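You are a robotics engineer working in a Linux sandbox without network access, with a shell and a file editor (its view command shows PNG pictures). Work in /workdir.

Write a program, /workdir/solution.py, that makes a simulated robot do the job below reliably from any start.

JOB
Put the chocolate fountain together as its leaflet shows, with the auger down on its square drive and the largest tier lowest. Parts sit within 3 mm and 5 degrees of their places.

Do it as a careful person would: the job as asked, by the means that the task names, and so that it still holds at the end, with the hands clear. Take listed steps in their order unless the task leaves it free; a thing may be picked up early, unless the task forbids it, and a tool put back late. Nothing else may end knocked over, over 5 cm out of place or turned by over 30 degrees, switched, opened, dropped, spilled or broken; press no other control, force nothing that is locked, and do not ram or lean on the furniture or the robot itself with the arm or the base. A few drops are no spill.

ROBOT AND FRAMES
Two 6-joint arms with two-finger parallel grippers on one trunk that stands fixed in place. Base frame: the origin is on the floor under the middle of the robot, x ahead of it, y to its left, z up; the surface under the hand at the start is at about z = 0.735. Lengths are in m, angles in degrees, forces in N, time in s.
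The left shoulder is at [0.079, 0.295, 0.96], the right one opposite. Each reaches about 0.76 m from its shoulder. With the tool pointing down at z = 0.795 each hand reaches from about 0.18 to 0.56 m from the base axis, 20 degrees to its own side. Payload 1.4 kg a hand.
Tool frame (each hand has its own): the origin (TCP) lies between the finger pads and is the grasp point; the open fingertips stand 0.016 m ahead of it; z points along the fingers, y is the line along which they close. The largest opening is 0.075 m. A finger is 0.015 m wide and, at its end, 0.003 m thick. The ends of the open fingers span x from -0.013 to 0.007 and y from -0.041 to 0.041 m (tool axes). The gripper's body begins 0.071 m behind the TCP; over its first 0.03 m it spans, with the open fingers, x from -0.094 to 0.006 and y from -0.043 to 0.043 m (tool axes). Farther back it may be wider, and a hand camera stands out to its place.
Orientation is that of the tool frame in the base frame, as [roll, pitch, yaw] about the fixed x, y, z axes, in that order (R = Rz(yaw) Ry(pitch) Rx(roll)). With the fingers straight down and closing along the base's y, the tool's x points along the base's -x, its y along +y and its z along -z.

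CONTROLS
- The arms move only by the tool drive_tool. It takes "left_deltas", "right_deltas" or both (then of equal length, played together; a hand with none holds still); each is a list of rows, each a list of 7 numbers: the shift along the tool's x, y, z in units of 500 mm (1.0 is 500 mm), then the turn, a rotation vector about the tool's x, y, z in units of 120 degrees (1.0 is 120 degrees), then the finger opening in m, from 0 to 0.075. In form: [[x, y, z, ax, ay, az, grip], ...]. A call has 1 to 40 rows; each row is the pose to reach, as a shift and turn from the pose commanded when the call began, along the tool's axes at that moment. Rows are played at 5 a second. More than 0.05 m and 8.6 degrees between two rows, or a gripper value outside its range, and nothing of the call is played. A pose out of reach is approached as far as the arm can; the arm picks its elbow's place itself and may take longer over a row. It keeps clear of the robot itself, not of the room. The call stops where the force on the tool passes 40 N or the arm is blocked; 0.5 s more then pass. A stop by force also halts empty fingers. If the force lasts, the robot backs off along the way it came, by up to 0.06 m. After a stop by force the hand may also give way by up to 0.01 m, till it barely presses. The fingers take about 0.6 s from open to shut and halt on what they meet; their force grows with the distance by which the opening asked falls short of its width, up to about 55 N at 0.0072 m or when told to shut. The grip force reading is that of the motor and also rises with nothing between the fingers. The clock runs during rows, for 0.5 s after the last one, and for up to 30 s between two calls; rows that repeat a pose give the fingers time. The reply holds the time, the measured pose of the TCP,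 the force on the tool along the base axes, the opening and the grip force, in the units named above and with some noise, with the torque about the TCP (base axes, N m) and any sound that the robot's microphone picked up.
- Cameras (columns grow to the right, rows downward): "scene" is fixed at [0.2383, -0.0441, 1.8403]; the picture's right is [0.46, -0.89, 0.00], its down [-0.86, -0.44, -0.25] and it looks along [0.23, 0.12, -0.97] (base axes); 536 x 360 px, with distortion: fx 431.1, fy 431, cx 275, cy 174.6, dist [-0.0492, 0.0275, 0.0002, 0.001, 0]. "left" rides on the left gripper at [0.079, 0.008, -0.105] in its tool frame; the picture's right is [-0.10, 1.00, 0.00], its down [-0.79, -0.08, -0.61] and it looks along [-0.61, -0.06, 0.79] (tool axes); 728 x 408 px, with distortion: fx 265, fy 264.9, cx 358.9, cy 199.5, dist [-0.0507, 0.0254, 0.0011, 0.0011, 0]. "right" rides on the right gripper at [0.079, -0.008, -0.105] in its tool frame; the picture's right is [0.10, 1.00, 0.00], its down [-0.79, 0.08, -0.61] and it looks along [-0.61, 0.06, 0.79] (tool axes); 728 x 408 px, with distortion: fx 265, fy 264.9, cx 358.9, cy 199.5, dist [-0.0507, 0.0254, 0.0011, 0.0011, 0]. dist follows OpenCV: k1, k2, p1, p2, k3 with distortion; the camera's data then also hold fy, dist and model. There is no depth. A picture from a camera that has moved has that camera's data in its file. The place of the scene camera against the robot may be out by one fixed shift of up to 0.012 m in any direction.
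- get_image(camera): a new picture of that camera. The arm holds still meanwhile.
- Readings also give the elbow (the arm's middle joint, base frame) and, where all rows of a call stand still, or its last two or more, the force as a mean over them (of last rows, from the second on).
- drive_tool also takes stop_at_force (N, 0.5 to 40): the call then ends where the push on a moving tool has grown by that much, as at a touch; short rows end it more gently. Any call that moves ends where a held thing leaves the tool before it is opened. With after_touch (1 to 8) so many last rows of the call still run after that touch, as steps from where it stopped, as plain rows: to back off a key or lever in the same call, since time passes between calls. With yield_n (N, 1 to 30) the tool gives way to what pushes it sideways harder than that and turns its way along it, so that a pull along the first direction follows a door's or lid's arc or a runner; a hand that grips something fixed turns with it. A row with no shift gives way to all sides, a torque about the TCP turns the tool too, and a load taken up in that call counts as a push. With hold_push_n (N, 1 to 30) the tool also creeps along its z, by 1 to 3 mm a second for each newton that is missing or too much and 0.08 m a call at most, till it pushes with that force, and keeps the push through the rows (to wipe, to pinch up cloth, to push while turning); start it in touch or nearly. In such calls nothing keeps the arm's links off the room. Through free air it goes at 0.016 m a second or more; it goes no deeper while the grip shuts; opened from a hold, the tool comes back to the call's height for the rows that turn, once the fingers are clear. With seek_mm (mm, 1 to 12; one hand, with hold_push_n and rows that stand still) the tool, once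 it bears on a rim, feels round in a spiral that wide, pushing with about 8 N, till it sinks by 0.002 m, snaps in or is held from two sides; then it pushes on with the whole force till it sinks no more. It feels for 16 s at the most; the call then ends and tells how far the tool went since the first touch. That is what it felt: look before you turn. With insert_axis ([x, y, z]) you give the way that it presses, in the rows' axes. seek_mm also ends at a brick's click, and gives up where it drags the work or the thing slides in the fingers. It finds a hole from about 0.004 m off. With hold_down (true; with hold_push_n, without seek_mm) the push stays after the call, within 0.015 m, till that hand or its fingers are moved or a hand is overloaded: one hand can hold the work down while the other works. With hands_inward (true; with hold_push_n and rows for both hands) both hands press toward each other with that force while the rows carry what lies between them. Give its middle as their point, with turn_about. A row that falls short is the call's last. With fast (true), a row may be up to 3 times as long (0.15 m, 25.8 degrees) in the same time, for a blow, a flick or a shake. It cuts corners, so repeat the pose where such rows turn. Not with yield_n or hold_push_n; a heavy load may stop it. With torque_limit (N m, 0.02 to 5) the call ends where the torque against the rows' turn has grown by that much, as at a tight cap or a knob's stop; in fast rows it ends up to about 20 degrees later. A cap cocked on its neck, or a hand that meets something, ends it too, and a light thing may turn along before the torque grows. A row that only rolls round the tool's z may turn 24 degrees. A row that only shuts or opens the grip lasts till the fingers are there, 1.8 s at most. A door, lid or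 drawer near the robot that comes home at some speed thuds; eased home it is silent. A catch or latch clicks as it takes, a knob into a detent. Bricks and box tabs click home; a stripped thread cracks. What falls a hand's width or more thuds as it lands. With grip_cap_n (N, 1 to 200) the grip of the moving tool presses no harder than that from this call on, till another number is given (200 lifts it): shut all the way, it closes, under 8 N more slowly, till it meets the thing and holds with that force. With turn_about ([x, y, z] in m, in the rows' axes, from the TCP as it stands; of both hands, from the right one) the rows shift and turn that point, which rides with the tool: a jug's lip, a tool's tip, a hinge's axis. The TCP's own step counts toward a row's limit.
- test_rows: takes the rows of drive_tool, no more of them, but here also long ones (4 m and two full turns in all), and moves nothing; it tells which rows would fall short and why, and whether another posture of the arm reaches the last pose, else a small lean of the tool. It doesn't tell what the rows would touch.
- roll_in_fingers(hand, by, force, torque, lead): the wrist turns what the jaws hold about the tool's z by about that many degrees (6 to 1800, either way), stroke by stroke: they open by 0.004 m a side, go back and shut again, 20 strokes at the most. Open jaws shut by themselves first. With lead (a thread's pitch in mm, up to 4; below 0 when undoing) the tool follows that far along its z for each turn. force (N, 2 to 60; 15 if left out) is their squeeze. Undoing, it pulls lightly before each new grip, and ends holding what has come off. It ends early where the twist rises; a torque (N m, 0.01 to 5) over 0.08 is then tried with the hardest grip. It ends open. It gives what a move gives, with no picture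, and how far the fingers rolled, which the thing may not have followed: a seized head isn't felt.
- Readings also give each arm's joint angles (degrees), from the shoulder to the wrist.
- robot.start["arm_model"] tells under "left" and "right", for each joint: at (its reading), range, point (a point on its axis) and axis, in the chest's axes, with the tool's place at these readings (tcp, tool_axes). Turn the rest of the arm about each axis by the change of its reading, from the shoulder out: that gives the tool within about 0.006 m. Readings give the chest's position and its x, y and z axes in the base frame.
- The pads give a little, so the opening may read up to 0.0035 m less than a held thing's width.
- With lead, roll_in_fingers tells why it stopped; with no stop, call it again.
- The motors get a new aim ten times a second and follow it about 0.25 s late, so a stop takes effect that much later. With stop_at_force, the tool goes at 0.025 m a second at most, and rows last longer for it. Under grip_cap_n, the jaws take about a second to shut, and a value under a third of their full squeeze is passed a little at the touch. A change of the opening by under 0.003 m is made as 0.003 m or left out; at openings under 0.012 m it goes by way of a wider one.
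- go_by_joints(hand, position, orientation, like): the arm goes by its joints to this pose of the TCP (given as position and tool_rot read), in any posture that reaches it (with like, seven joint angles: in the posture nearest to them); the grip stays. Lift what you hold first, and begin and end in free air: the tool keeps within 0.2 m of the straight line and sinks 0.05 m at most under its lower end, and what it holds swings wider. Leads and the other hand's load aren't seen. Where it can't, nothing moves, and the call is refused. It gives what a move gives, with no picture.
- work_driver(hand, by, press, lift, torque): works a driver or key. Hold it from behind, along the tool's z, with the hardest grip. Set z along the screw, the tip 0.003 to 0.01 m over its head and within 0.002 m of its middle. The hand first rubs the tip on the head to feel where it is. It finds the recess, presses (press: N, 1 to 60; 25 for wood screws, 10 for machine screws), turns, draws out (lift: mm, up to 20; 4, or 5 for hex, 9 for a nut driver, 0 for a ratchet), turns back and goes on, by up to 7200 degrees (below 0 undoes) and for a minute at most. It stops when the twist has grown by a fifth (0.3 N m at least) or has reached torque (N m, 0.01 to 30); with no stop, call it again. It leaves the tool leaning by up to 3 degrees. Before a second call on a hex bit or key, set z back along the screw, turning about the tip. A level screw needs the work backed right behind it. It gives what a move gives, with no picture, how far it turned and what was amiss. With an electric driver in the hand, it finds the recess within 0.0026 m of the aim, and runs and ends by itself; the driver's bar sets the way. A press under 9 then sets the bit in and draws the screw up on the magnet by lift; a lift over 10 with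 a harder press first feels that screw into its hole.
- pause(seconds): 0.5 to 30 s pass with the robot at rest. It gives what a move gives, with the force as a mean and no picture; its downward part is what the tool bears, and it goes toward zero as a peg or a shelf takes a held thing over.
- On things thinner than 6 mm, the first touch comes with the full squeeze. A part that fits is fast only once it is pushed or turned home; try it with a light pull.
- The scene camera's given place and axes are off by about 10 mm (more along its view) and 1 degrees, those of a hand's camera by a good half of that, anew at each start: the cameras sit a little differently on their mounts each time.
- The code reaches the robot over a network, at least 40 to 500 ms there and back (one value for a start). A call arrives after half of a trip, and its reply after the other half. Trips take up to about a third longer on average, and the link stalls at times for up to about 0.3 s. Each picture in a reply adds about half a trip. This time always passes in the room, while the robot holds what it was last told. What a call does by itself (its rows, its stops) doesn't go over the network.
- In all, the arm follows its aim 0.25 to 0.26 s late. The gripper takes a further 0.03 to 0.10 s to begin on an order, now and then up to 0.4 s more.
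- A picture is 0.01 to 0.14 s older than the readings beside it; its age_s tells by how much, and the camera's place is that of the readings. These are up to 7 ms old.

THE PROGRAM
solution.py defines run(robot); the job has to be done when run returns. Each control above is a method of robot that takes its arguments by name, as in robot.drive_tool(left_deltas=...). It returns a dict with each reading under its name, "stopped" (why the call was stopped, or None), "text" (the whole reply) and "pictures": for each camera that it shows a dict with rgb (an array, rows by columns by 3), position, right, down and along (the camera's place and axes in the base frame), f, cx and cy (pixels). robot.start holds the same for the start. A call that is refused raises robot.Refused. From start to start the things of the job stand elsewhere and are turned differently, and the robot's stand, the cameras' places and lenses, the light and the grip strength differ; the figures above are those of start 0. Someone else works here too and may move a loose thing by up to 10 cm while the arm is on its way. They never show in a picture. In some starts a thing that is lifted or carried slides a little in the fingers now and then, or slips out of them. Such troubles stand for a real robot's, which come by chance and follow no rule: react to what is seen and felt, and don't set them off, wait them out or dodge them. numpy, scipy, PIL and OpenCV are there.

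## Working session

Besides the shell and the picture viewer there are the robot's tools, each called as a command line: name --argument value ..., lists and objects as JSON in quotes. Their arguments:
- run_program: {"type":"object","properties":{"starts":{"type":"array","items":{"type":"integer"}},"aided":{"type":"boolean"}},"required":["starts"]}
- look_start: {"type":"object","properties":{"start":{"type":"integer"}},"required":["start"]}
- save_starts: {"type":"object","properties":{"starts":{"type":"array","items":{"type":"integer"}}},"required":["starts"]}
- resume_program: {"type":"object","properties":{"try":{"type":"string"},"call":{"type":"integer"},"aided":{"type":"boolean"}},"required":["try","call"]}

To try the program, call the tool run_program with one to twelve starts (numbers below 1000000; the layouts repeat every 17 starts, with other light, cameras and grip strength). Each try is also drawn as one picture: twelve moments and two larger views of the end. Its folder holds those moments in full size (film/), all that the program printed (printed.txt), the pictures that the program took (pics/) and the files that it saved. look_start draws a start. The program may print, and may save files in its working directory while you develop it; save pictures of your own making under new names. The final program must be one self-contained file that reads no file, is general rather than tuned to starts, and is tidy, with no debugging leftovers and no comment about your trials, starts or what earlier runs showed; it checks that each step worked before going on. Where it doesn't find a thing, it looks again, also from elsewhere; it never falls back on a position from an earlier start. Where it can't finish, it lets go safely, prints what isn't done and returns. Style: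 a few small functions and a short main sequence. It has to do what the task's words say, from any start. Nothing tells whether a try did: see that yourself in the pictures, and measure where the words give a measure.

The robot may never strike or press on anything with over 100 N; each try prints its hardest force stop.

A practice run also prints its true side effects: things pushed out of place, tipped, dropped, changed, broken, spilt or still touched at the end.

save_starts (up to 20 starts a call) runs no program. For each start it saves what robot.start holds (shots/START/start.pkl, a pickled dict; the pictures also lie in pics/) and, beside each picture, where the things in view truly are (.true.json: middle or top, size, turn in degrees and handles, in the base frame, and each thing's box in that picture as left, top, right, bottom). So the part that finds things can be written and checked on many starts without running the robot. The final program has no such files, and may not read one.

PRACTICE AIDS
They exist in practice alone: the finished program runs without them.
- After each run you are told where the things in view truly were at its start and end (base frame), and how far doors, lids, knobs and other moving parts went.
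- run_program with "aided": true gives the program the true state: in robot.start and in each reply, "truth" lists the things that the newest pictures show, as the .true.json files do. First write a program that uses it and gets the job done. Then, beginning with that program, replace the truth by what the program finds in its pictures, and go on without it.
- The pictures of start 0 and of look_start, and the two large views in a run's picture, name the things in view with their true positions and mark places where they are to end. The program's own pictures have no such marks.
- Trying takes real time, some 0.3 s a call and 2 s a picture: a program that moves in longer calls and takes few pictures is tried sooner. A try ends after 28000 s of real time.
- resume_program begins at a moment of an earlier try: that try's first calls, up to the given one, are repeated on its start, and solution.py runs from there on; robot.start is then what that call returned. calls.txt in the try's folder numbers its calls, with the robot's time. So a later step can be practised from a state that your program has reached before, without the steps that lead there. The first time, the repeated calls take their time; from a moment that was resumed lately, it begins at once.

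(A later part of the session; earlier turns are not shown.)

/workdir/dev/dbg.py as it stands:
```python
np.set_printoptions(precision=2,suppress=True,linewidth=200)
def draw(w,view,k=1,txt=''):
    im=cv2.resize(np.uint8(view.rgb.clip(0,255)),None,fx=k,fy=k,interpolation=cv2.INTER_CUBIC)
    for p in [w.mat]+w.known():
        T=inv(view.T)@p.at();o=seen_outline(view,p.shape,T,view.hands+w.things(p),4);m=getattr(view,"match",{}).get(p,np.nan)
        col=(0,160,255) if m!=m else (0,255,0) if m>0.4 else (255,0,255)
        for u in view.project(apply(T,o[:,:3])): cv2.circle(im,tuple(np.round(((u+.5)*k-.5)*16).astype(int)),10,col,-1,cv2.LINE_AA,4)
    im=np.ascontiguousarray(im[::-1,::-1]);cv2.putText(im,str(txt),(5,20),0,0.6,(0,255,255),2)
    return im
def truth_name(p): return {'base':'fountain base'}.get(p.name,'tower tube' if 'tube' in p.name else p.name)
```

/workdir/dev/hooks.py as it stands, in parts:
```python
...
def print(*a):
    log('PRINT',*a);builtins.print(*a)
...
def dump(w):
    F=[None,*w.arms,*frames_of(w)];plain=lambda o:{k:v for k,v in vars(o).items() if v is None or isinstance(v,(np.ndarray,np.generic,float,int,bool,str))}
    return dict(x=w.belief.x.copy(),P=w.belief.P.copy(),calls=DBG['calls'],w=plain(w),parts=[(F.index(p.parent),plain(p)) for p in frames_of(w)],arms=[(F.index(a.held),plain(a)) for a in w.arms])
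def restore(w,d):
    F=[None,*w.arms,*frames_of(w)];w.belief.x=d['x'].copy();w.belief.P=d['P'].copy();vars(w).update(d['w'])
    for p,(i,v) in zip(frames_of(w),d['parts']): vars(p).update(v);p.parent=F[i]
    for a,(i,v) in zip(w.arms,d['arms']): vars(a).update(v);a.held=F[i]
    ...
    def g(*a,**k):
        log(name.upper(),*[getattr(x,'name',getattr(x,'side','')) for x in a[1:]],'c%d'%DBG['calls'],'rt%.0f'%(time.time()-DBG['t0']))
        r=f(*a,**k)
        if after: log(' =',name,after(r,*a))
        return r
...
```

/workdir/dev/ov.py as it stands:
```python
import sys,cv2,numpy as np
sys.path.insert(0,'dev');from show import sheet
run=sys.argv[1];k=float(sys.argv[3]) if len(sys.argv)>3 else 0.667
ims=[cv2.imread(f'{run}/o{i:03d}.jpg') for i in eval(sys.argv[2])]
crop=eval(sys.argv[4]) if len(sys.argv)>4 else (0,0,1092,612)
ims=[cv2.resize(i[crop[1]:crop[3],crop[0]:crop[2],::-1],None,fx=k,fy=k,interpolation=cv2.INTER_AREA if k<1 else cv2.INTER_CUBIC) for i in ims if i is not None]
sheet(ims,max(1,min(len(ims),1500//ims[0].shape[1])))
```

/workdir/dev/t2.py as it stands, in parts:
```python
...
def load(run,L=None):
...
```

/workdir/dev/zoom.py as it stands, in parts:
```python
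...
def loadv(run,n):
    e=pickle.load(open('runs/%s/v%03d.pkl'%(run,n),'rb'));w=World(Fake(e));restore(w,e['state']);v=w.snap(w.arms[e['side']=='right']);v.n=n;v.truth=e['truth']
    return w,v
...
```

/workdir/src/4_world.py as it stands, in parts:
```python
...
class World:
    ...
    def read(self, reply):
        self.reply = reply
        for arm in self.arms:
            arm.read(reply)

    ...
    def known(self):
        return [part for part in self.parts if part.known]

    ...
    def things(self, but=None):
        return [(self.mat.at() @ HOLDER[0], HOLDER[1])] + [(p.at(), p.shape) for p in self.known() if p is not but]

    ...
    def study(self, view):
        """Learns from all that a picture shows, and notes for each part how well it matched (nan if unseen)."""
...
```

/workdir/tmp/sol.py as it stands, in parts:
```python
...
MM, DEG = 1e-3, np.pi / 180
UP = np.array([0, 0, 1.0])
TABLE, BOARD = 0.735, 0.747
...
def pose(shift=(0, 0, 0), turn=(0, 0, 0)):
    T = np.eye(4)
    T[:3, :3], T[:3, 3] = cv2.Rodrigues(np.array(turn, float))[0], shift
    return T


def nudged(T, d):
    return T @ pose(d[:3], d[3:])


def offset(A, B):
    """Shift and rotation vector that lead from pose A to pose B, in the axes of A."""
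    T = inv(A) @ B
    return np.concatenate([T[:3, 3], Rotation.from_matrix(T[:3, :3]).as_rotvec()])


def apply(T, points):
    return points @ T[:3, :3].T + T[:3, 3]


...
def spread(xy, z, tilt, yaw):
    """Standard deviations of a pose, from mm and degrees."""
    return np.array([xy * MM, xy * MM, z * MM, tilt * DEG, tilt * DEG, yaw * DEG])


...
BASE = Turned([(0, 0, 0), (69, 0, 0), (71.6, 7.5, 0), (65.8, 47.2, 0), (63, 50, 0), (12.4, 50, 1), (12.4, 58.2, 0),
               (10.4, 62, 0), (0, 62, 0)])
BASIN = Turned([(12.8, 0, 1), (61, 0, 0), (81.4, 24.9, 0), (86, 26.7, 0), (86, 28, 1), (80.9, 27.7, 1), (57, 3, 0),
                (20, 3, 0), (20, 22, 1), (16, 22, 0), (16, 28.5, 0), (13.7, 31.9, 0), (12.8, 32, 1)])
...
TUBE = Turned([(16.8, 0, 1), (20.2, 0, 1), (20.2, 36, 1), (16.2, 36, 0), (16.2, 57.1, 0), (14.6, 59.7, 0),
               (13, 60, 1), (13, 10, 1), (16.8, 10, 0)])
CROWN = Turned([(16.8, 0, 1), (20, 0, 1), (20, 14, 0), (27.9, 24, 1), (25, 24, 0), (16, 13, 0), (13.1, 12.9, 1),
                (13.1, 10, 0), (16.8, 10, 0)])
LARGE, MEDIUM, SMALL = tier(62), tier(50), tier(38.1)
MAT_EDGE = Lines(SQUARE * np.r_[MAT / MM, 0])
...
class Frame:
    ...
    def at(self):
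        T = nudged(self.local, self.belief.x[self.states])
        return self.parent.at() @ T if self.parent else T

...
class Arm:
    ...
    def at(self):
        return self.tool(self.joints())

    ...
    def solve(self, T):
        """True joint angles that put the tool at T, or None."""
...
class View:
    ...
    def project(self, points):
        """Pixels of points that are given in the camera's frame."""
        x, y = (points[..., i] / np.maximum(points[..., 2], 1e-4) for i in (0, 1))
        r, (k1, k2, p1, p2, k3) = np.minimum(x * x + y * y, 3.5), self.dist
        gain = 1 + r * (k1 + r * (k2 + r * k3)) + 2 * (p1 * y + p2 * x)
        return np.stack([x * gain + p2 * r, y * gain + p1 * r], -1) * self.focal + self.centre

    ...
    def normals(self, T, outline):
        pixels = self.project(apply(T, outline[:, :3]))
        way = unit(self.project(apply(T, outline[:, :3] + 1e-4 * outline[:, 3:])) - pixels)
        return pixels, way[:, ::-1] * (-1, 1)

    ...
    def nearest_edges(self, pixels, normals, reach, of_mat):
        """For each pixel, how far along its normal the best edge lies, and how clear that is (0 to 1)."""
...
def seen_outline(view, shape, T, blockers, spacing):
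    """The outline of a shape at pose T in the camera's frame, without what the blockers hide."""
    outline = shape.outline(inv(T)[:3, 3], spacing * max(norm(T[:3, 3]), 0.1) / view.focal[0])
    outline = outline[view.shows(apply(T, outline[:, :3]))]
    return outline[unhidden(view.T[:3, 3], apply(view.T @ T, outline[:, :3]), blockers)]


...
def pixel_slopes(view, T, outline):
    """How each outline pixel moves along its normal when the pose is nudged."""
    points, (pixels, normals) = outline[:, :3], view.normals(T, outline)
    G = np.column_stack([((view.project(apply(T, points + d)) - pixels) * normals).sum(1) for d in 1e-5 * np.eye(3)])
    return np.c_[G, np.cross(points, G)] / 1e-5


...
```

```bash
cd /workdir && grep -v '^  drive' runs/012_start23/log.txt | sed 's/  */ /g; s/\[ /[/g' | cut -c1-190 | head -120
```

```text
SURVEY c0 rt0
 TRUTH fountain base (0.406, 0.012, 0.787) 0 -170.0
 TRUTH tower tube (0.381, 0.342, 0.777) 0 0
 TRUTH basin (0.535, 0.25, 0.763) 0 0
 TRUTH tower tube (0.39, 0.212, 0.777) 0 0
 TRUTH auger (0.565, 0.1, 0.833) 0 -90.0
 TRUTH medium tier (0.411, -0.183, 0.763) 0 0
 TRUTH large tier (0.558, -0.363, 0.763) 0 0
 TRUTH tower tube (0.36, 0.135, 0.777) 0 0
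 TRUTH crown (0.539, -0.137, 0.759) 0 0
 TRUTH small tier (0.41, -0.325, 0.763) 0 0
 = survey [('base', [0.398, 0.01, 0.779], 0), ('basin', [0.526, 0.248, 0.763], 0), ('auger', [0.557, 0.098, 0.833], 0), ('lower tube', [0.381, 0.21, 0.777], 0), ('large tier', [0.551, -0.366
PICK basin c22 rt62
PLAN basin c22 rt65
 = plan ('left', 'tilts', [35, 35], 'q', [array([6., 38., 111., -3., 88., -3.]), array([39., 27., 114., 6., 83., -9.])], 'cost 2.8', '')
 look 10 l c25 basi:76 auge:72 mat:86 d [-3.6 2.3 0.2]
 look 11 l c27 basi:73 auge:58 mat:83 d [-0.6 0.6 -0.9]
 look 12 l c33 basi:79 auge:59 mat:76 d [-0. -0.4 -0.2] basin@[127.9 237.6 -50.9] t[0. -0.] dh[-0.3 -0.2 0.2 0.1 0.1]
 TRUTH basin (0.525, 0.251, 0.763) 0 0
PRINT basin: it slipped out of the fingers
SURVEY c35 rt103
 = survey [('base', [0.398, 0.01, 0.779], 0), ('basin', [0.516, 0.249, 0.763], 0), ('auger', [0.557, 0.098, 0.833], 0), ('lower tube', [0.381, 0.21, 0.777], 0), ('large tier', [0.551, -0.365
PICK basin c56 rt145
PLAN basin c56 rt147
 = plan ('left', 'tilts', [35, 35], 'q', [array([6., 37., 113., -5., 87., -3.]), array([39., 28., 114., 5., 83., -9.])], 'cost 2.8', '')
 look 23 l c59 basi:78 auge:74 mat:97 d [0.2 1.3 0.4]
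 look 24 l c61 basi:71 auge:63 mat:76 d [-0.4 0.2 -1. ]
 look 25 l c64 basi:78 auge:62 mat:72 d [-0. -0.3 -0.2] basin@[118.4 238.3 -50.6] t[-0.1 -0. ] dh[0.2 -0.4 0.4 0.1 0.1]
 look 26 l c66 basi:72 auge:62 crow:80 mat:98 d [0.2 0.4 -0. ] basin@[113. 239.5 2.2] t[0.7 -0.3] dh[0.1 0. -0. 0. -0.4]
PLACE left c66 rt174
PLAN basin c66 rt174
 = plan ('left', 'tilts', [34, 35], 'q', [array([6., 29., 111., 7., 88., -3.]), array([39., 28., 113., 5., 83., -9.])], 'cost 1.3', '')
 look 27 l c69 base:80 basi:76 auge:42 mat:76 d [-0.8 -1. -0.5] basin@[-2.9 -2. 39. ] t[-0. 0.5] dh[1. -0.2 -5.7 -0.1 -1. ]
 look 28 r c70 base:69 basi:66 auge:66 lowe:95 uppe:81 crow:77 mat:93 d [3.2 3. 1.8] basin@[-3.2 -3.1 37.9] t[-0.8 -0.4] dh[0.6 -1. -1.1 1.1 0. ]
DESCEND left c70 rt191
 look 29 l c83 base:59 basi:75 auge:60 smal:70 mat:67 d [-0.1 0. -0.5] basin@[0.7 0.2 0.4] t[1.1 0.6] dh[-0.4 0.9 1. -1.1 -0.1]
 look 30 r c84 base:92 basi:77 auge:56 lowe:96 uppe:78 crow:78 mat:98 d [0.2 0.4 0.1] basin@[0.6 -0.9 -0. ] t[0.3 -0.1] dh[0.6 -0.8 -0.4 1.1 -0.2]
RELEASE left c84 rt234
 TRUTH basin (0.407, 0.012, 0.813) 0 0
 look 31 l c86 base:69 basi:76 auge:58 smal:74 mat:79 d [-0.1 -0. 0. ]
 look 32 l c88 basi:81 auge:61 medi:69 smal:64 mat:83 d [-0.3 0.3 -0.6]
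 look 33 r c89 base:94 basi:68 auge:66 lowe:96 uppe:79 crow:78 mat:98 d [0.1 0.2 0.2]
 = place basin@[-0.8 -2.4 -0.8] t[-0.1 -0.2]
PICK basin c89 rt243
PLAN basin c89 rt246
 = plan ('left', 'tilts', [35, 35], 'q', [array([46., 30., 109., 12., 109., 31.]), array([39., 28., 113., 5., 83., -9.])], 'cost 3.0', '')
 look 34 l c92 basi:77 auge:71 larg:85 medi:68 smal:77 crow:71 mat:95 d [-0.3 -0.8 -0.7]
 look 35 l c94 base:90 basi:75 larg:87 medi:71 uppe:83 smal:69 mat:95 d [0.4 -0.8 0.5]
 look 36 l c98 base:89 basi:78 auge:75 larg:81 medi:67 uppe:87 smal:67 mat:88 d [-0.4 -0.6 0. ] basin@[0.6 -0.7 -0.8] t[-0.1 -0. ] dh[-0.2 0.3 0.2 -0.1 0.1]
 look 37 l c100 base:78 basi:76 auge:71 larg:84 medi:72 smal:70 mat:96 d [-0.4 -0.2 -0.3] basin@[-3.1 2.2 36.6] t[0.9 -0.6] dh[0. 0. -0. 0. -0.]
PLACE left c100 rt274
PLAN basin c100 rt274
 = plan ('left', 'tilts', [34, 35], 'q', [array([45., 26., 106., 20., 108., 30.]), array([39., 28., 114., 5., 83., -9.])], 'cost 1.5', '')
 look 38 l c103 base:78 basi:71 auge:53 mat:92 d [-0.6 -0.5 -0. ] basin@[-1.7 0.6 45. ] t[0.8 -0.2] dh[0.1 -0. 0. -0.1 -0.1]
 look 39 r c104 base:71 basi:67 auge:62 lowe:96 uppe:83 crow:76 mat:95 d [-0.1 0.3 -0.1] basin@[-1.5 -0.1 44.4] t[0.3 -0.9] dh[0.8 0.1 -0.6 0.6 0.6]
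DESCEND left c104 rt286
 look 40 l c120 base:88 basi:72 auge:50 smal:80 mat:67 d [-0.7 -0.6 0. ] basin@[0.8 -0.5 0.8] t[1.2 1. ] dh[-0.6 -0. 0.4 -0.6 -0.8]
 look 41 r c121 base:95 basi:75 auge:61 lowe:97 uppe:85 crow:76 mat:98 d [-0. 0.1 -0.1] basin@[0.2 -1.1 0.3] t[0.8 0.4] dh[0.4 -0.6 -0.5 0.5 0.5]
RELEASE left c121 rt335
 look 42 l c123 base:89 basi:71 auge:45 smal:47 mat:69 d [-0. 0.1 -0.2]
 look 43 l c125 basi:77 auge:56 medi:71 smal:73 mat:81 d [-0.5 -0.4 0.1]
 look 44 r c126 base:94 basi:69 auge:69 lowe:96 uppe:84 crow:75 mat:97 d [0. 0. 0.1]
 = place basin@[-1.1 -2.4 -0.4] t[-0. -0.1]
PICK basin c126 rt344
PLAN basin c126 rt347
 = plan ('left', 'tilts', [30, 30], 'q', [array([40., 31., 107., 14., 84., -9.]), array([39., 31., 107., 14., 83., -9.])], 'cost 2.9', '')
 look 45 l c129 basi:89 auge:66 medi:78 smal:67 mat:93 d [0.4 0.8 -0.3]
 look 46 l c131 basi:76 auge:64 larg:72 smal:73 mat:90 d [0.1 -1.5 0.4]
 look 47 l c134 base:94 basi:78 auge:57 smal:70 mat:77 d [-0.5 -0.4 -0. ] basin@[0. -0.9 -0.8] t[0.1 0.2] dh[0.1 0.1 0.1 -0.3 -0.3]
 look 48 l c136 base:87 basi:80 auge:57 mat:85 d [-0.3 0.4 -0.6] basin@[-3.1 2.2 37.7] t[0.9 -0.5] dh[-0. 0. 0. 0. -0.]
PLACE left c136 rt371
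PLAN basin c136 rt371
 = plan ('left', 'tilts', [29, 30], 'q', [array([39., 26., 103., 23., 84., -9.]), array([37., 32., 104., 19., 74., -29.])], 'cost 1.6', '')
 look 49 l c139 base:84 basi:76 auge:63 mat:94 d [-0.5 -0.1 0. ] basin@[-0.5 1.1 44.3] t[0.6 0. ] dh[-0. -0. 0.1 0. -0. ]
 look 50 r c140 base:71 basi:64 lowe:94 midd:72 medi:93 uppe:76 crow:85 mat:85 d [2.7 -2.6 1.5] basin@[-0.8 -0.1 44. ] t[0.6 -0.1] dh[-0. -0. -0. 0. 0.]
DESCEND left c140 rt383
 look 51 l c153 base:95 basi:74 mat:62 d [0.6 0.8 -0.1] basin@[-0.1 -0.1 0.7] t[1.1 0. ] dh[-0. 0. 0.1 0.1 -0.1]
 look 52 r c154 base:96 basi:77 lowe:97 midd:73 medi:91 uppe:77 crow:83 mat:89 d [0.6 -0.6 0.4] basin@[-0.1 -0.2 -0.1] t[0.4 0.2] dh[-0. 0.1 -0.8 0.8 -0.1]
RELEASE left c154 rt426
 look 53 l c156 base:94 basi:76 mat:53 d [-0.4 -0.5 0.1]
 look 54 l c158 basi:83 auge:76 medi:64 smal:69 crow:57 mat:96 d [-0.5 0.2 -0.3]
 look 55 r c159 base:94 basi:76 auge:65 lowe:97 midd:77 medi:79 uppe:82 crow:77 mat:89 d [0.3 -0.3 0.4]
 = place basin@[-1. -0.4 -0.9] t[-0.2 0.1]
MEASURE_DRIVE c159 rt433
 look 56 l c162 basi:76 lowe:82 midd:47 medi:84 uppe:78 smal:83 mat:99 d [0.7 0.8 -0.5]
 = measure_drive 10.082810585758958
PICK auger c162 rt442
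PLAN auger c162 rt444
 = plan ('left', 'tilts', [50, 49], 'q', [array([18., 30., 95., 9., 73., -14.]), array([43., 6., 111., 15., 99., 9.])], 'cost 1.1', '')
 look 57 l c164 auge:55 medi:94 crow:79 mat:97 d [-0.1 -0.5 0.7]
 look 58 l c167 basi:91 auge:66 crow:80 mat:92 d [0.2 1.1 -0.3]
 look 59 l c170 basi:88 auge:63 crow:82 mat:90 d [0.4 0. 0.4] auger@[158.9 86.4 -63.4] t[0.1 0.5] y-10 dh[-0.7 -0.4 -0.3 -0.2 0.1]
 look 60 l c172 basi:86 auge:61 medi:82 crow:83 mat:96 d [-0.4 -0.3 -0.4] auger@[156.4 87.9 -10.8] t[0.7 0.2] y-10 dh[0.4 0.2 -0. 0.1 -0.1]
PLACE left c172 rt467
PLAN auger c172 rt467
 = plan ('left', 'tilts', [50, 49], 'q', [array([18., 27., 86., 20., 73., -14.]), array([43., 6., 111., 16., 99., 9.])], 'cost 0.6', '')
 look 61 l c175 auge:68 smal:73 crow:80 mat:80 d [0.3 -0. 0.1] auger@[-2.5 0.9 36.7] t[0.9 -0.1] y-3 dh[-1.8 1.9 0. 0.5 0.4]
 look 62 r c176 basi:42 auge:62 lowe:87 uppe:73 mat:97 d [-1.1 1.3 0.4] auger@[-0.7 3.6 34.6] t[0.7 -2. ] y-2 dh[2.2 2.4 -2. 1.8 -0.5]
DESCEND left c176 rt478
 look 63 l c189 auge:58 smal:78 crow:72 mat:81 d [0. -0.6 0.2] auger@[3.6 -6.3 15.5] t[0.3 2.4] y2 dh[-2.2 -2.2 0.9 -1.2 1.2]
 look 64 r c190 basi:49 auge:58 lowe:88 uppe:80 mat:96 d [-0.3 0.5 0.2] auger@[2.8 -5.7 15.7] t[0.5 2.2] y3 dh[-0.5 0.6 0.2 0.2 0.1]
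DESCEND left c190 rt526
 look 65 l c203 basi:49 auge:55 medi:74 smal:78 crow:75 mat:81 d [-0.3 -0.4 0.1] auger@[0.5 -2.1 0.5] t[0.3 0.7] y-0 dh[-0. -0.3 0.1 -0.1 0. ]
 look 66 r c204 basi:63 auge:66 lowe:88 uppe:79 mat:95 d [-0.3 0.5 0.2] auger@[0.1 -1.9 0.4] t[0.4 0.6] y-0 dh[-0.2 0.2 0. 0.1 0. ]
RELEASE left c204 rt578
 TRUTH auger (0.406, 0.012, 0.895) 0 -79.0
 look 67 l c206 basi:49 auge:62 medi:77 smal:80 crow:79 mat:7 d [0.1 0.1 0.1]
 look 68 l c208 auge:53 crow:70 mat:78 d [0.3 0.7 -0.1]
 look 69 r c209 basi:65 auge:45 lowe:88 uppe:79 mat:95 d [-0.3 0.5 0.1]
 = place auger@[0. -1.6 -1.5] t[-0.1 0.3] y1
PICK lower tube c209 rt589
PLAN lower tube c209 rt591
 = plan ('right', 'tilts', [63, 62], 'q', [array([60., 50., 99., -30., 99., 5.]), array([39., 15., 136., -33., 80., -5.])], 'cost 2.3', '')
 look 70 r c212 lowe:88 midd:89 uppe:9 mat:91 d [-0.3 0.6 2.4]
 look 71 r c214 basi:38 lowe:78 midd:50 uppe:63 mat:87 d [0.1 0.6 1. ]
 TRUTH tower tube (0.389, 0.213, 0.778) 3 0
 look 72 r c217 basi:12 lowe:76 midd:86 uppe:82 mat:91 d [0.2 0.2 0.6] lower tube@[-15.9 197.2 -72.1] t[-2.3 1.1] dh[0.5 -0.2 0.3 -1.1 -1.9]
 look 73 r c219 basi:17 lowe:92 midd:89 uppe:79 mat:96 d [-1.1 0.5 -0.4] lower tube@[-17.1 195.6 -20.3] t[-2.3 2. ] dh[0.4 0.5 0.1 -0.4 -0.6]
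PLACE right c219 rt610
PLAN lower tube c219 rt610
```

```bash
cd /workdir && grep -v '^  drive' runs/012_start23/log.txt | sed 's/  */ /g; s/\[ /[/g' | grep -v '^PLAN' | cut -c1-175 | sed -n '108,215p'
```

```text
 look 73 r c219 basi:17 lowe:92 midd:89 uppe:79 mat:96 d [-1.1 0.5 -0.4] lower tube@[-17.1 195.6 -20.3] t[-2.3 2. ] dh[0.4 0.5 0.1 -0.4 -0.6]
PLACE right c219 rt610
 = plan ('right', 'tilts', [62, 62], 'q', [array([60., 41., 98., -21., 98., 5.]), array([37., 15., 135., -31., 77., -3.])], 'cost 0.9', '')
 look 74 r c222 lowe:84 d [0. -0. -0.] lower tube@[2. 0.6 174.7] t[0.9 -0.3] dh[-0.1 0. -0. 0.1 0.2]
 look 75 l c223 base:65 basi:73 auge:53 lowe:78 medi:71 mat:81 d [0. 0.4 -0. ] lower tube@[2.9 0.8 175.7] t[0.6 -0.3] dh[0.1 0. -0. -0.1 -0.1]
DESCEND right c223 rt622
 TRUTH auger (0.405, 0.014, 0.895) 1 -79.0
 look 76 r c233 basi:37 auge:28 lowe:85 midd:72 mat:98 d [-0.5 1.3 1.3] lower tube@[-1.9 1.2 33. ] t[0.6 -0.2] dh[-0.1 0.3 0. 0.2 0.1]
 look 77 l c234 base:75 basi:78 auge:60 lowe:89 medi:71 mat:89 d [-0.1 0.2 0. ] lower tube@[0.8 0.9 34.7] t[0.1 0.7] dh[2.4 -0.2 1.6 -0.8 -0.4]
DESCEND right c234 rt658
 TRUTH auger (0.404, 0.015, 0.895) 3 -80.0
 TRUTH auger (0.406, 0.015, 0.895) 2 -80.0
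 TRUTH auger (0.408, 0.015, 0.895) 3 -80.0
 look 78 r c247 basi:39 auge:30 lowe:92 mat:40 d [0.8 0.6 1.9] lower tube@[0.5 0.2 6. ] t[1.4 0.9] dh[-4.6 -1.4 -1.7 -1.3 3.2]
 look 79 l c248 base:83 basi:75 auge:28 lowe:67 medi:72 mat:91 d [-0.1 0.2 -0.1] lower tube@[1. 1. 6.5] t[1.5 0.8] dh[0.2 0.2 -0. -0. 0.1]
DESCEND right c248 rt729
 TRUTH auger (0.404, 0.015, 0.895) 2 -80.0
 TRUTH auger (0.407, 0.014, 0.895) 2 -80.0
 TRUTH auger (0.408, 0.016, 0.895) 3 -80.0
 look 80 r c255 basi:38 auge:35 lowe:85 mat:52 d [-0. 0.3 0.5] lower tube@[0.7 -0.3 3.8] t[0.7 1.7] dh[-2.3 -2. 0. -2. 2.1]
 look 81 l c256 base:88 basi:76 auge:33 lowe:55 medi:71 mat:87 d [-0.1 0.1 -0. ] lower tube@[1.2 0.9 4.9] t[0.6 1.4] dh[0.3 0.3 0. 0.1 0. ]
DESCEND right c256 rt768
 TRUTH basin (0.405, 0.012, 0.813) 0 0
 TRUTH auger (0.406, 0.014, 0.895) 1 -80.0
 TRUTH auger (0.406, 0.015, 0.895) 3 -80.0
 TRUTH auger (0.408, 0.016, 0.895) 3 -80.0
 look 82 r c266 basi:27 auge:26 lowe:85 mat:80 d [-0. 0.6 0.9] lower tube@[2. 1.5 5.1] t[-0.7 -0.6] dh[-0.6 -0.4 0.1 -0.5 0.8]
 look 83 l c267 base:94 basi:74 auge:56 lowe:48 medi:69 mat:90 d [-0.1 0.1 -0. ] lower tube@[2.1 1.7 5.2] t[-0.7 -0.5] dh[0. 0. -0. -0.1 0.1]
DESCEND right c267 rt824
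 TRUTH auger (0.403, 0.012, 0.895) 2 -80.0
 TRUTH auger (0.404, 0.014, 0.895) 2 -80.0
 TRUTH auger (0.407, 0.015, 0.895) 2 -80.0
 look 84 r c274 basi:22 auge:31 lowe:86 mat:90 d [-0.4 1.1 1.3] lower tube@[0.2 0.5 -1.3] t[-0.5 0.5] dh[-0.3 -0.3 0.1 -0.4 0.4]
 look 85 l c275 base:91 basi:80 auge:61 lowe:58 medi:68 mat:89 d [-0. 0.1 -0. ] lower tube@[0.6 0.6 -1. ] t[-0.5 0.5] dh[0.1 0.2 0.1 -0. 0. ]
RELEASE right c275 rt864
 TRUTH tower tube (0.406, 0.013, 0.849) 0 0
 TRUTH auger (0.406, 0.012, 0.895) 0 -80.0
 TRUTH tower tube (0.381, 0.342, 0.777) 0 0
 look 86 r c277 basi:21 auge:38 lowe:75 mat:94 d [0.2 -0.1 0.1]
 look 87 r c279 basi:30 auge:44 lowe:78 midd:79 uppe:93 mat:94 d [-1.4 1.4 0.4]
 look 88 l c280 base:90 basi:80 auge:25 lowe:67 medi:70 mat:87 d [-0. 0.1 -0.1]
 = place lower tube@[0.5 -0.4 -2.3] t[-0.6 -0.5]
PICK large tier c280 rt874
 = plan ('right', 'tilts', [58, 58], 'q', [array([-19., 41., 114., -20., 51., -32.]), array([43., 15., 132., -24., 92., 1.])], 'cost 2.2', '')
 look 89 r c283 basi:84 larg:84 crow:71 mat:97 d [1.3 1.9 3.2]
 look 90 r c285 larg:68 crow:65 mat:57 d [0.6 -1.2 1.6]
 look 91 r c289 larg:86 crow:72 mat:45 d [0.3 -0. 0.2] large tier@[150.5 -378.4 -91. ] t[-1.1 -0.4] dh[-0.7 1.3 -0.1 0.4 -0.7]
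 look 92 r c291 larg:91 crow:89 mat:77 d [0.4 0.4 0.7] large tier@[147. -377.3 -38. ] t[0.1 -0.7] dh[0.1 -0.1 -0. -0.1 -0. ]
PLACE right c291 rt898
 = plan ('right', 'tilts', [57, 56], 'q', [array([-19., 32., 112., -8., 51., -32.]), array([46., 15., 130., -20., 103., 9.])], 'cost 1.7', '')
 look 93 r c294 auge:38 larg:69 mat:98 d [-0.6 -0.6 -1.5] large tier@[-0.9 -1.9 156.9] t[0.5 0.8] dh[-0.1 -0. -0. -0. 0. ]
 look 94 l c295 base:90 basi:69 auge:21 lowe:79 larg:65 medi:70 mat:88 d [0.2 0.9 -0.2] large tier@[-2. -3.1 157.6] t[0.1 2.5] dh[-1.2 -1.4 0.6 -1.7 -0.5]
DESCEND right c295 rt910
 look 95 r c304 basi:58 auge:49 lowe:58 larg:78 midd:95 uppe:52 mat:99 d [-0.1 0.3 0.7] large tier@[0.4 2. 31.1] t[1.1 -1. ] dh[0.9 1.3 -0.6 1.5 0.7]
 look 96 l c305 base:97 basi:72 auge:31 larg:74 medi:73 mat:87 d [0. 0.3 -0.2] large tier@[0.8 2.2 31.4] t[1. -1.1] dh[0.2 0.1 0. 0. -0.1]
DESCEND right c305 rt932
 look 97 r c313 basi:57 auge:46 lowe:66 larg:81 midd:87 uppe:67 mat:71 d [0.4 -0.4 0.5] large tier@[0.4 0.6 19.9] t[2.7 1.2] dh[-2.1 -1.3 0. -2.1 3.6]
 look 98 l c314 base:85 basi:74 auge:43 larg:70 medi:71 mat:91 d [-0. 0.2 -0.1] large tier@[0.9 0.9 20.2] t[2.6 1.1] dh[0.4 0.2 0.1 0.1 -0.1]
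DESCEND right c314 rt971
 TRUTH tower tube (0.406, 0.013, 0.85) 3 0
 TRUTH tower tube (0.36, 0.135, 0.777) 0 0
 TRUTH tower tube (0.406, 0.013, 0.851) 1 0
 TRUTH tower tube (0.407, 0.014, 0.849) 1 0
 TRUTH tower tube (0.381, 0.342, 0.777) 0 0
 look 99 r c324 basi:40 auge:47 lowe:100 larg:78 midd:82 uppe:60 d [0.1 0.9 1.5] large tier@[2. 2.2 16.4] t[-0.3 0. ] dh[-0.4 -0.1 0. -0.5 0.7]
 look 100 l c325 base:87 basi:78 auge:45 larg:68 medi:74 mat:91 d [-0. 0.2 -0.1] large tier@[2. 2.2 16.3] t[-0.3 0.1] dh[-0. -0. -0. -0. 0.]
DESCEND right c325 rt1038
 TRUTH tower tube (0.406, 0.012, 0.849) 1 0
 TRUTH tower tube (0.36, 0.135, 0.777) 0 0
 look 101 r c331 basi:41 auge:59 lowe:98 larg:78 midd:84 uppe:59 d [-0.5 1.1 0.9] large tier@[1.5 2. 16.3] t[-1. -0.6] dh[-0.3 -0.1 -0. -0.2 0.5]
 look 102 l c332 base:85 basi:76 auge:50 larg:67 medi:71 mat:90 d [-0. 0.2 -0. ] large tier@[1.5 2. 16.2] t[-0.9 -0.6] dh[-0. -0. -0. -0. 0.]
DESCEND right c332 rt1079
 TRUTH tower tube (0.406, 0.011, 0.85) 3 0
 TRUTH basin (0.407, 0.013, 0.813) 0 0
 TRUTH tower tube (0.408, 0.014, 0.849) 2 0
 TRUTH tower tube (0.381, 0.342, 0.777) 0 0
 look 103 r c342 basi:39 auge:34 lowe:78 larg:65 midd:88 uppe:72 d [0.1 0.7 1.1] large tier@[2.8 2.6 16.5] t[-0.2 0.1] dh[-0.7 -0.5 0.3 -1.1 1.5]
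 look 104 l c343 base:87 basi:77 auge:49 larg:65 medi:66 mat:91 d [-0. 0.2 -0.1] large tier@[2.6 2.5 16.3] t[-0. 0.1] dh[-0.1 -0.1 -0.1 -0.1 0.1]
DESCEND right c343 rt1164
 TRUTH tower tube (0.406, 0.012, 0.849) 1 0
 TRUTH tower tube (0.36, 0.135, 0.777) 0 0
 look 105 r c351 basi:30 auge:45 lowe:44 larg:77 midd:81 uppe:72 mat:78 d [0.1 0.4 0.6] large tier@[-2.1 -2.3 1.6] t[-0.7 -0.9] dh[0.2 0.2 -0.3 0.4 -0.5]
 look 106 l c352 base:90 basi:81 auge:49 larg:73 medi:69 mat:89 d [0.1 0.3 -0.1] large tier@[-1.2 -2.3 2.9] t[-0.1 -0.1] dh[0.9 0.1 1.3 -0.8 0.6]
DESCEND right c352 rt1235
 TRUTH tower tube (0.405, 0.011, 0.85) 3 0
 look 107 r c359 basi:36 auge:45 lowe:48 larg:77 midd:77 uppe:74 mat:78 d [-0. -0.1 0.1] large tier@[0.2 0. -0.6] t[-1.2 -1.2] dh[-0. 0.1 -1.3 1.2 -1. ]
 look 108 l c360 base:92 basi:80 auge:48 larg:61 medi:66 mat:88 d [0. 0.2 -0.1] large tier@[0.4 0.1 -0.6] t[-1.2 -1.3] dh[0.1 0.1 0. 0. -0. ]
RELEASE right c360 rt1292
 TRUTH large tier (0.407, 0.012, 0.853) 0 0
 look 109 r c362 basi:29 auge:40 lowe:41 larg:71 midd:81 uppe:70 mat:78 d [0.1 0.4 0.4]
 look 110 r c364 auge:24 lowe:43 larg:85 midd:87 mat:100 d [-0.8 0. -0.8]
 look 111 l c365 base:87 basi:82 auge:54 lowe:72 larg:74 medi:67 mat:88 d [0. 0.1 -0.1]
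 = place large tier@[1.9 -1.6 -0.9] t[-0.1 0.1]
PICK large tier c366 rt1306
 = plan ('left', 'tilts', [65, 65], 'q', [array([36., 17., 141., -42., 78., -5.]), array([37., 16., 142., -42., 78., -5.])], 'cost 1.9', '')
PRINT large tier: no clear way was found
PICK large tier c367 rt1319
 = plan ('left', 'tilts', [65, 65], 'q', [array([36., 17., 141., -42., 78., -5.]), array([37., 16., 142., -42., 78., -5.])], 'cost 1.9', '')
 look 112 l c369 auge:54 lowe:52 larg:60 medi:73 smal:61 mat:92 d [-0.3 -0.5 0.4]
 look 113 l c371 basi:64 auge:45 lowe:72 larg:67 mat:48 d [0.1 -0.4 -0.1]
 look 114 l c374 basi:57 auge:46 lowe:70 larg:74 mat:79 d [-0.5 0.1 -0.6] large tier@[-0.1 0.8 0.1] t[-0.2 0. ] dh[-0.3 1.1 0.7 0.1 -0.3]
 TRUTH tower tube (0.406, 0.013, 0.999) 2 0
 TRUTH auger (0.406, 0.012, 0.895) 0 -83.0
 TRUTH tower tube (0.381, 0.342, 0.777) 0 0
 look 115 l c376 auge:46 larg:88 mat:81 d [0.3 0.3 0.1] large tier@[-1.8 3.6 151.3] t[0.8 -0.9] dh[-0.1 0.3 0. -0. -0. ]
PLACE left c376 rt1373
 = plan ('left', 'tilts', [64, 65], 'q', [array([36., -4., 121., 0., 77., -5.]), array([37., 16., 141., -41., 78., -5.])], 'cost 0.9', '')
 look 116 l c379 auge:41 larg:86 mat:86 d [-0.1 -0.1 0.2] large tier@[-2.4 2.4 152.2] t[0.6 -1.1] dh[-0. 0.1 0. -0. -0. ]
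```

```bash
cd /workdir && python3 dev/ov.py runs/012_start23 "[73,76,97,98]" 0.68
```

```text
(no output)
```

View /workdir/tmp/a.png

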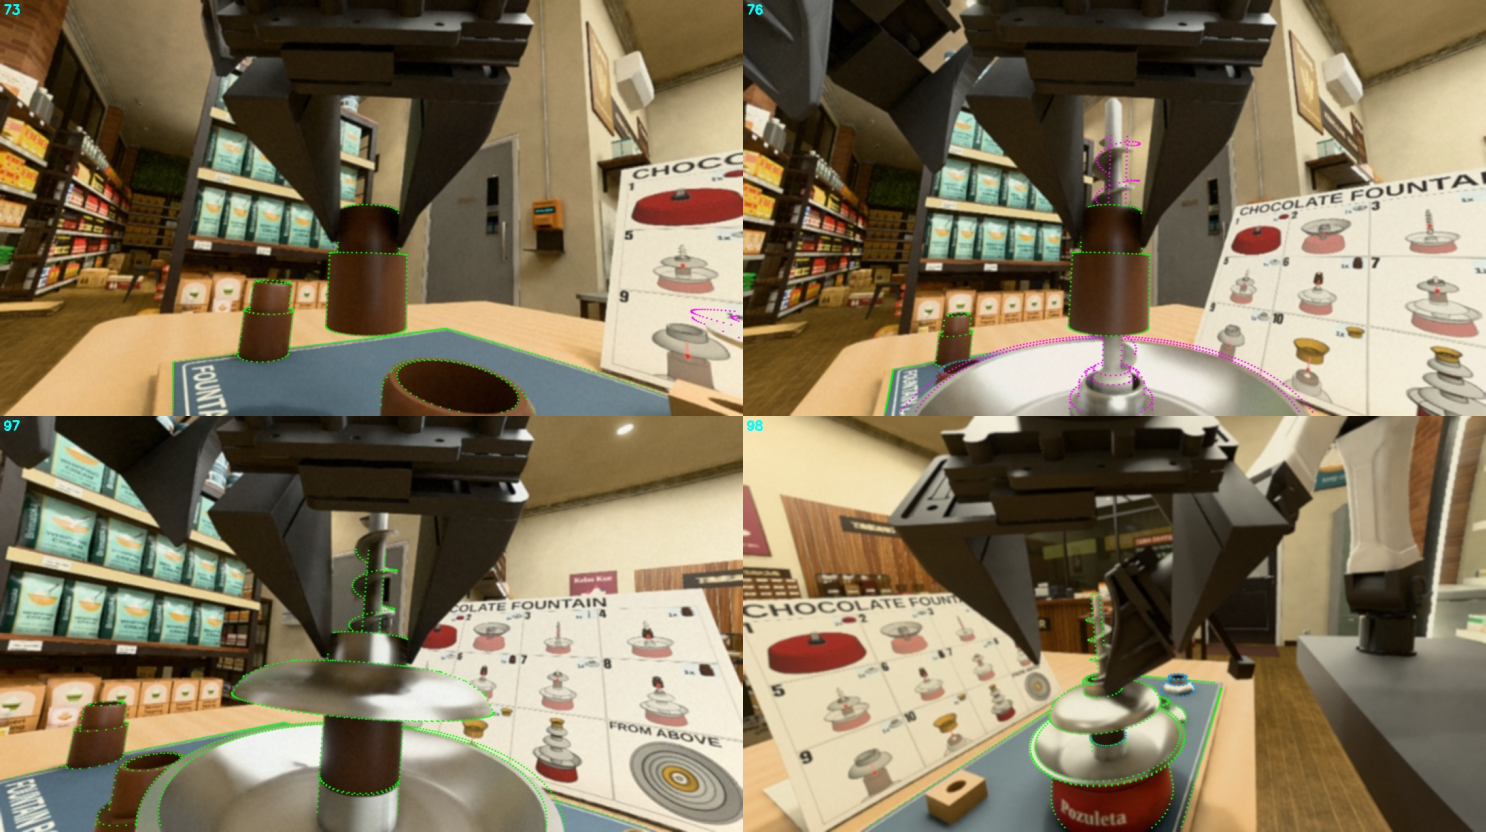

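```bash
cd /workdir && export OMP_NUM_THREADS=1 OPENBLAS_NUM_THREADS=1 && cat > tmp/q.py <<'E'
import pickle,glob,numpy as np
np.set_printoptions(precision=4,suppress=True,linewidth=200)
for r in ['012_start20','012_start23','012_start26','012_start33']:
    for n in (0,7):
        e=pickle.load(open(f'runs/{r}/v{n:03d}.pkl','rb'));p=e['pic'];print(r,e['side'],{k:v for k,v in p.items() if k in('f','fy','cx','cy','dist','age_s')},len(glob.glob(f'runs/{r}/v*.pkl')))
print([t for t in e['truth'] if 'board' in t['name'] or 'base' in t['name']])
for s in range(0,17,2):
    p=pickle.load(open(f'shots/{s}/start.pkl','rb'))['pictures']['left'];print(s,{k:v for k,v in p.items() if k in('f','fy','cx','cy','dist')})
print(e['read'].keys())
E
python3 tmp/q.py; df -h /workdir | tail -1
```

```text
012_start20 left {'f': 265.0, 'cx': 358.9, 'cy': 199.5, 'fy': 264.9, 'dist': array([-0.0507,  0.0254,  0.0011,  0.0011,  0.    ]), 'age_s': 0.099} 145
012_start20 right {'f': 265.0, 'cx': 358.9, 'cy': 199.5, 'fy': 264.9, 'dist': array([-0.0507,  0.0254,  0.0011,  0.0011,  0.    ]), 'age_s': 0.077} 145
012_start23 left {'f': 265.0, 'cx': 358.9, 'cy': 199.5, 'fy': 264.9, 'dist': array([-0.0507,  0.0254,  0.0011,  0.0011,  0.    ]), 'age_s': 0.018} 463
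012_start23 right {'f': 265.0, 'cx': 358.9, 'cy': 199.5, 'fy': 264.9, 'dist': array([-0.0507,  0.0254,  0.0011,  0.0011,  0.    ]), 'age_s': 0.031} 463
012_start26 left {'f': 265.0, 'cx': 358.9, 'cy': 199.5, 'fy': 264.9, 'dist': array([-0.0507,  0.0254,  0.0011,  0.0011,  0.    ]), 'age_s': 0.04} 172
012_start26 right {'f': 265.0, 'cx': 358.9, 'cy': 199.5, 'fy': 264.9, 'dist': array([-0.0507,  0.0254,  0.0011,  0.0011,  0.    ]), 'age_s': 0.047} 172
012_start33 left {'f': 265.0, 'cx': 358.9, 'cy': 199.5, 'fy': 264.9, 'dist': array([-0.0507,  0.0254,  0.0011,  0.0011,  0.    ]), 'age_s': 0.124} 179
012_start33 right {'f': 265.0, 'cx': 358.9, 'cy': 199.5, 'fy': 264.9, 'dist': array([-0.0507,  0.0254,  0.0011,  0.0011,  0.    ]), 'age_s': 0.103} 179
[{'name': 'fountain base', 'centre': [0.491, -0.133, 0.787], 'size': [0.144, 0.144, 0.08], 'yaw': -178.0, 'tilt': 0, 'foot_top_z': [0.747, 0.827]}, {'name': 'fountain board', 'centre': [0.425, -0.125, 0.753], 'size': [0.76, 0.33, 0.036], 'yaw': -90.0, 'tilt': 0, 'foot_top_z': [0.735, 0.771]}]
0 {'f': 265.0, 'cx': 358.9, 'cy': 199.5, 'fy': 264.9, 'dist': array([-0.0507,  0.0254,  0.0011,  0.0011,  0.    ])}
2 {'f': 265.0, 'cx': 358.9, 'cy': 199.5, 'fy': 264.9, 'dist': array([-0.0507,  0.0254,  0.0011,  0.0011,  0.    ])}
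4 {'f': 265.0, 'cx': 358.9, 'cy': 199.5, 'fy': 264.9, 'dist': array([-0.0507,  0.0254,  0.0011,  0.0011,  0.    ])}
6 {'f': 265.0, 'cx': 358.9, 'cy': 199.5, 'fy': 264.9, 'dist': array([-0.0507,  0.0254,  0.0011,  0.0011,  0.    ])}
8 {'f': 265.0, 'cx': 358.9, 'cy': 199.5, 'fy': 264.9, 'dist': array([-0.0507,  0.0254,  0.0011,  0.0011,  0.    ])}
10 {'f': 265.0, 'cx': 358.9, 'cy': 199.5, 'fy': 264.9, 'dist': array([-0.0507,  0.0254,  0.0011,  0.0011,  0.    ])}
12 {'f': 265.0, 'cx': 358.9, 'cy': 199.5, 'fy': 264.9, 'dist': array([-0.0507,  0.0254,  0.0011,  0.0011,  0.    ])}
14 {'f': 265.0, 'cx': 358.9, 'cy': 199.5, 'fy': 264.9, 'dist': array([-0.0507,  0.0254,  0.0011,  0.0011,  0.    ])}
16 {'f': 265.0, 'cx': 358.9, 'cy': 199.5, 'fy': 264.9, 'dist': array([-0.0507,  0.0254,  0.0011,  0.0011,  0.    ])}
dict_keys(['stopped', 'text', 'clock', 'left_position', 'left_tool_rot', 'left_wrist_force', 'left_wrist_torque', 'left_finger_gap', 'left_finger_force', 'left_joint angles', 'left_elbow', 'right_position', 'right_tool_rot', 'right_wrist_force', 'right_wrist_torque', 'right_finger_gap', 'right_finger_force', 'right_joint angles', 'right_elbow', "right joints allow a turn about the tool's z of", 'chest position', 'chest axes'])
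/dev/vda        252G  3.8G   78G   5% /
```

```bash
cd /workdir && export OMP_NUM_THREADS=1 OPENBLAS_NUM_THREADS=1 && cat > dev/free.py <<'E'
# free camera poses + intrinsics against the true static scene
import sys,glob
exec(open('dev/zoom.py').read().split("if __name__")[0])
run=sys.argv[1];ids=eval(sys.argv[2]);S=[];places={};last={}
SH={'fountain base':(BASE,.04),'basin':(BASIN,.016),'tower tube':(TUBE,.03),'large tier':(LARGE,.016),'medium tier':(MEDIUM,.016),'small tier':(SMALL,.016),'crown':(CROWN,.012)}
for n in range(10):
    for t in pickle.load(open('runs/%s/v%03d.pkl'%(run,n),'rb'))['truth']:
        if 'board' in t['name']: M=pose((*t['centre'][:2],BOARD),UP*(t['yaw']+90)*DEG)
for n in ids:
    w,v=loadv(run,n)
    if n<10:
        restore(w,pickle.load(open('runs/%s/v010.pkl'%run,'rb'))['state']);w.read(v.reply)
    w.study(v);A=M@inv(w.mat.at());obs=[('mat',MAT_EDGE,M,v.hands+w.things(w.mat))]
    for t in v.truth:
        if t['name'] in SH and t['tilt']==0:
            sh,h=SH[t['name']];c=np.array(t['centre']);ps=[p for p in w.known() if p.shape is sh and not isinstance(p.parent,Arm) and norm(apply(A@p.at(),UP*h)-c)<0.008]
            if ps and norm(c-v.T[:3,3])<0.55: obs.append(((t['name'],*t['centre']),sh,pose(c-UP*h),v.hands+w.things(ps[0])))
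    for o in obs: places.setdefault(o[0],len(places))
    a=v.arm;v.edges=v.tints=v.rgb=None
    S.append(dict(v=v,n=n,C=A@v.T,C0=A@v.T,A=A,obs=obs,side=a.side,q=a.q,aim=a.aim,held=a.held.weight if a.held else 0,F=v.reply[a.side+'_wrist_force']));v.arm=None;v.reply=None
v=S[0]['v'];f0,c0,d0=v.focal.copy(),v.centre.copy(),v.dist.copy()
NP=len(places);G0=12+4*NP;N=G0+6*len(S);g=np.zeros(G0)
def setlens(v,k): v.focal=f0*(1+k[0])*(1,1+k[5]);v.centre=c0+k[1:3];v.dist=d0+np.r_[k[3:5],0,0,0]
lens=float(sys.argv[3]) if len(sys.argv)>3 else 1
for reach in (7,5,4,3,3,2,2,2):
    H=np.zeros((N,N));b=np.zeros(N);sh_=[]
    for i,s in enumerate(S):
        v=s['v'];c=6*(s['side']=='right');setlens(v,g[c:c+6]);v.T=inv(s['A'])@s['C'];s['info']=0;s['m']={}
        for key,sh,T,bl in s['obs']:
            j=12+4*places[key];W=pose(g[j:j+3])@T@pose(turn=UP*g[j+3]);T=inv(s['C'])@W;o=seen_outline(v,sh,T,bl,4)
            if len(o)<15: continue
            px,nr=v.normals(T,o);miss,clear=v.nearest_edges(px,nr,reach,sh is MAT_EDGE);Jp=pixel_slopes(v,T,o)
            oc=np.c_[apply(T,o[:,:3]),o[:,3:]@T[:3,:3].T];Jc=-pixel_slopes(v,pose(),oc);Jl=[]
            for e in np.eye(6)*1e-5: setlens(v,g[c:c+6]+e);Jl.append(((v.project(oc[:,:3])-px)*nr).sum(1)/1e-5)
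            setlens(v,g[c:c+6]);J=np.c_[np.array(Jl).T,Jp[:,[0,1,2,5]],Jc];ix=np.r_[c:c+6,j:j+4,G0+6*i:G0+6*i+6]
            wt=clear/(1+(miss/(.35*reach))**2)**2*100/(len(o)+60);H[np.ix_(ix,ix)]+=J.T@(J*wt[:,None]);b[ix]+=J.T@(wt*miss);s['info']=s['info']+Jc.T@(Jc*wt[:,None])
            s['m'][str(key if key=='mat' else key[0])[-9:]]=round(np.mean(clear*(abs(miss)<1)),2);sh_.append((np.sum(wt*miss**2),np.sum(wt),np.mean(clear*(abs(miss)<1))))
    pr=np.r_[np.tile(np.array([.02,5,5,.02,.01,.005])*lens,2),np.concatenate([[.0005,.0005,.0001,.01] if k=='mat' else [.0004,.0004,.0002,1e-4] for k in places]),np.tile(spread(10,10,2,2),len(S))]**-2.
    b-=pr*np.r_[g,np.concatenate([offset(s['C0'],s['C']) for s in S])];x=np.linalg.solve(H+np.diag(pr),b)*1.2;g+=x[:G0]
    for i,s in enumerate(S): s['C']=nudged(s['C'],x[G0+6*i:][:6])
sh_=np.array(sh_);np.set_printoptions(precision=4);print(run,'rms',np.sqrt(sh_[:,0].sum()/sh_[:,1].sum()).round(3),'share',sh_[:,2].mean().round(3));sd=np.sqrt(np.diag(inv(H+np.diag(pr))))
print(g[:6],g[6:12],'\nsd',sd[:6],'mat',g[12:16])
pickle.dump([{k:x for k,x in s.items() if k not in('v','obs')} for s in S],open('tmp/free_%s.pkl'%run,'wb'))
E
(python3 dev/free.py 012_start23 "range(0,112)" > tmp/f1.txt 2>&1 &  python3 dev/free.py 012_start33 "range(0,112)" > tmp/f2.txt 2>&1; wait); cat tmp/f1.txt tmp/f2.txt
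```

```text
Traceback (most recent call last):
  File "/workdir/dev/free.py", line 30, in <module>
    j=12+4*places[key];W=pose(g[j:j+3])@T@pose(turn=UP*g[j+3]);T=inv(s['C'])@W;o=seen_outline(v,sh,T,bl,4)
                                                                                 ~~~~~~~~~~~~^^^^^^^^^^^^^
  File "<string>", line 461, in seen_outline
  File "<string>", line 403, in shows
AttributeError: 'NoneType' object has no attribute 'shape'
Traceback (most recent call last):
  File "/workdir/dev/free.py", line 30, in <module>
    j=12+4*places[key];W=pose(g[j:j+3])@T@pose(turn=UP*g[j+3]);T=inv(s['C'])@W;o=seen_outline(v,sh,T,bl,4)
                                                                                 ~~~~~~~~~~~~^^^^^^^^^^^^^
  File "<string>", line 461, in seen_outline
  File "<string>", line 403, in shows
AttributeError: 'NoneType' object has no attribute 'shape'
```

```bash
cd /workdir && export OMP_NUM_THREADS=1 OPENBLAS_NUM_THREADS=1 && sed -i 's/v.edges=v.tints=v.rgb=None/v.edges=v.tints=None;v.rgb=v.image/' dev/free.py
time (python3 dev/free.py 012_start23 "range(0,112)" > tmp/f1.txt 2>&1 &  python3 dev/free.py 012_start33 "range(0,112)" > tmp/f2.txt 2>&1; wait); cat tmp/f1.txt tmp/f2.txt
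```

```text
012_start23 rms 0.281 share 0.798
[ 0.0004 -0.1868  0.1551 -0.0007  0.0001 -0.0016] [ 0.0014  0.2821  0.1056  0.0003 -0.     -0.0019] 
sd [0.001  0.2052 0.395  0.0013 0.0006 0.001 ] mat [ 0.0001  0.     -0.0001  0.    ]
012_start33 rms 0.276 share 0.803
[-0.0048 -0.8598 -0.4609 -0.0016  0.0008 -0.    ] [-0.0027 -0.0006 -0.2402  0.0004 -0.0003  0.0008] 
sd [0.0019 0.3064 0.539  0.0021 0.0011 0.0012] mat [ 0.0002  0.     -0.0001 -0.0008]
real	1m55.363s
user	3m19.188s
sys	0m1.455s
```

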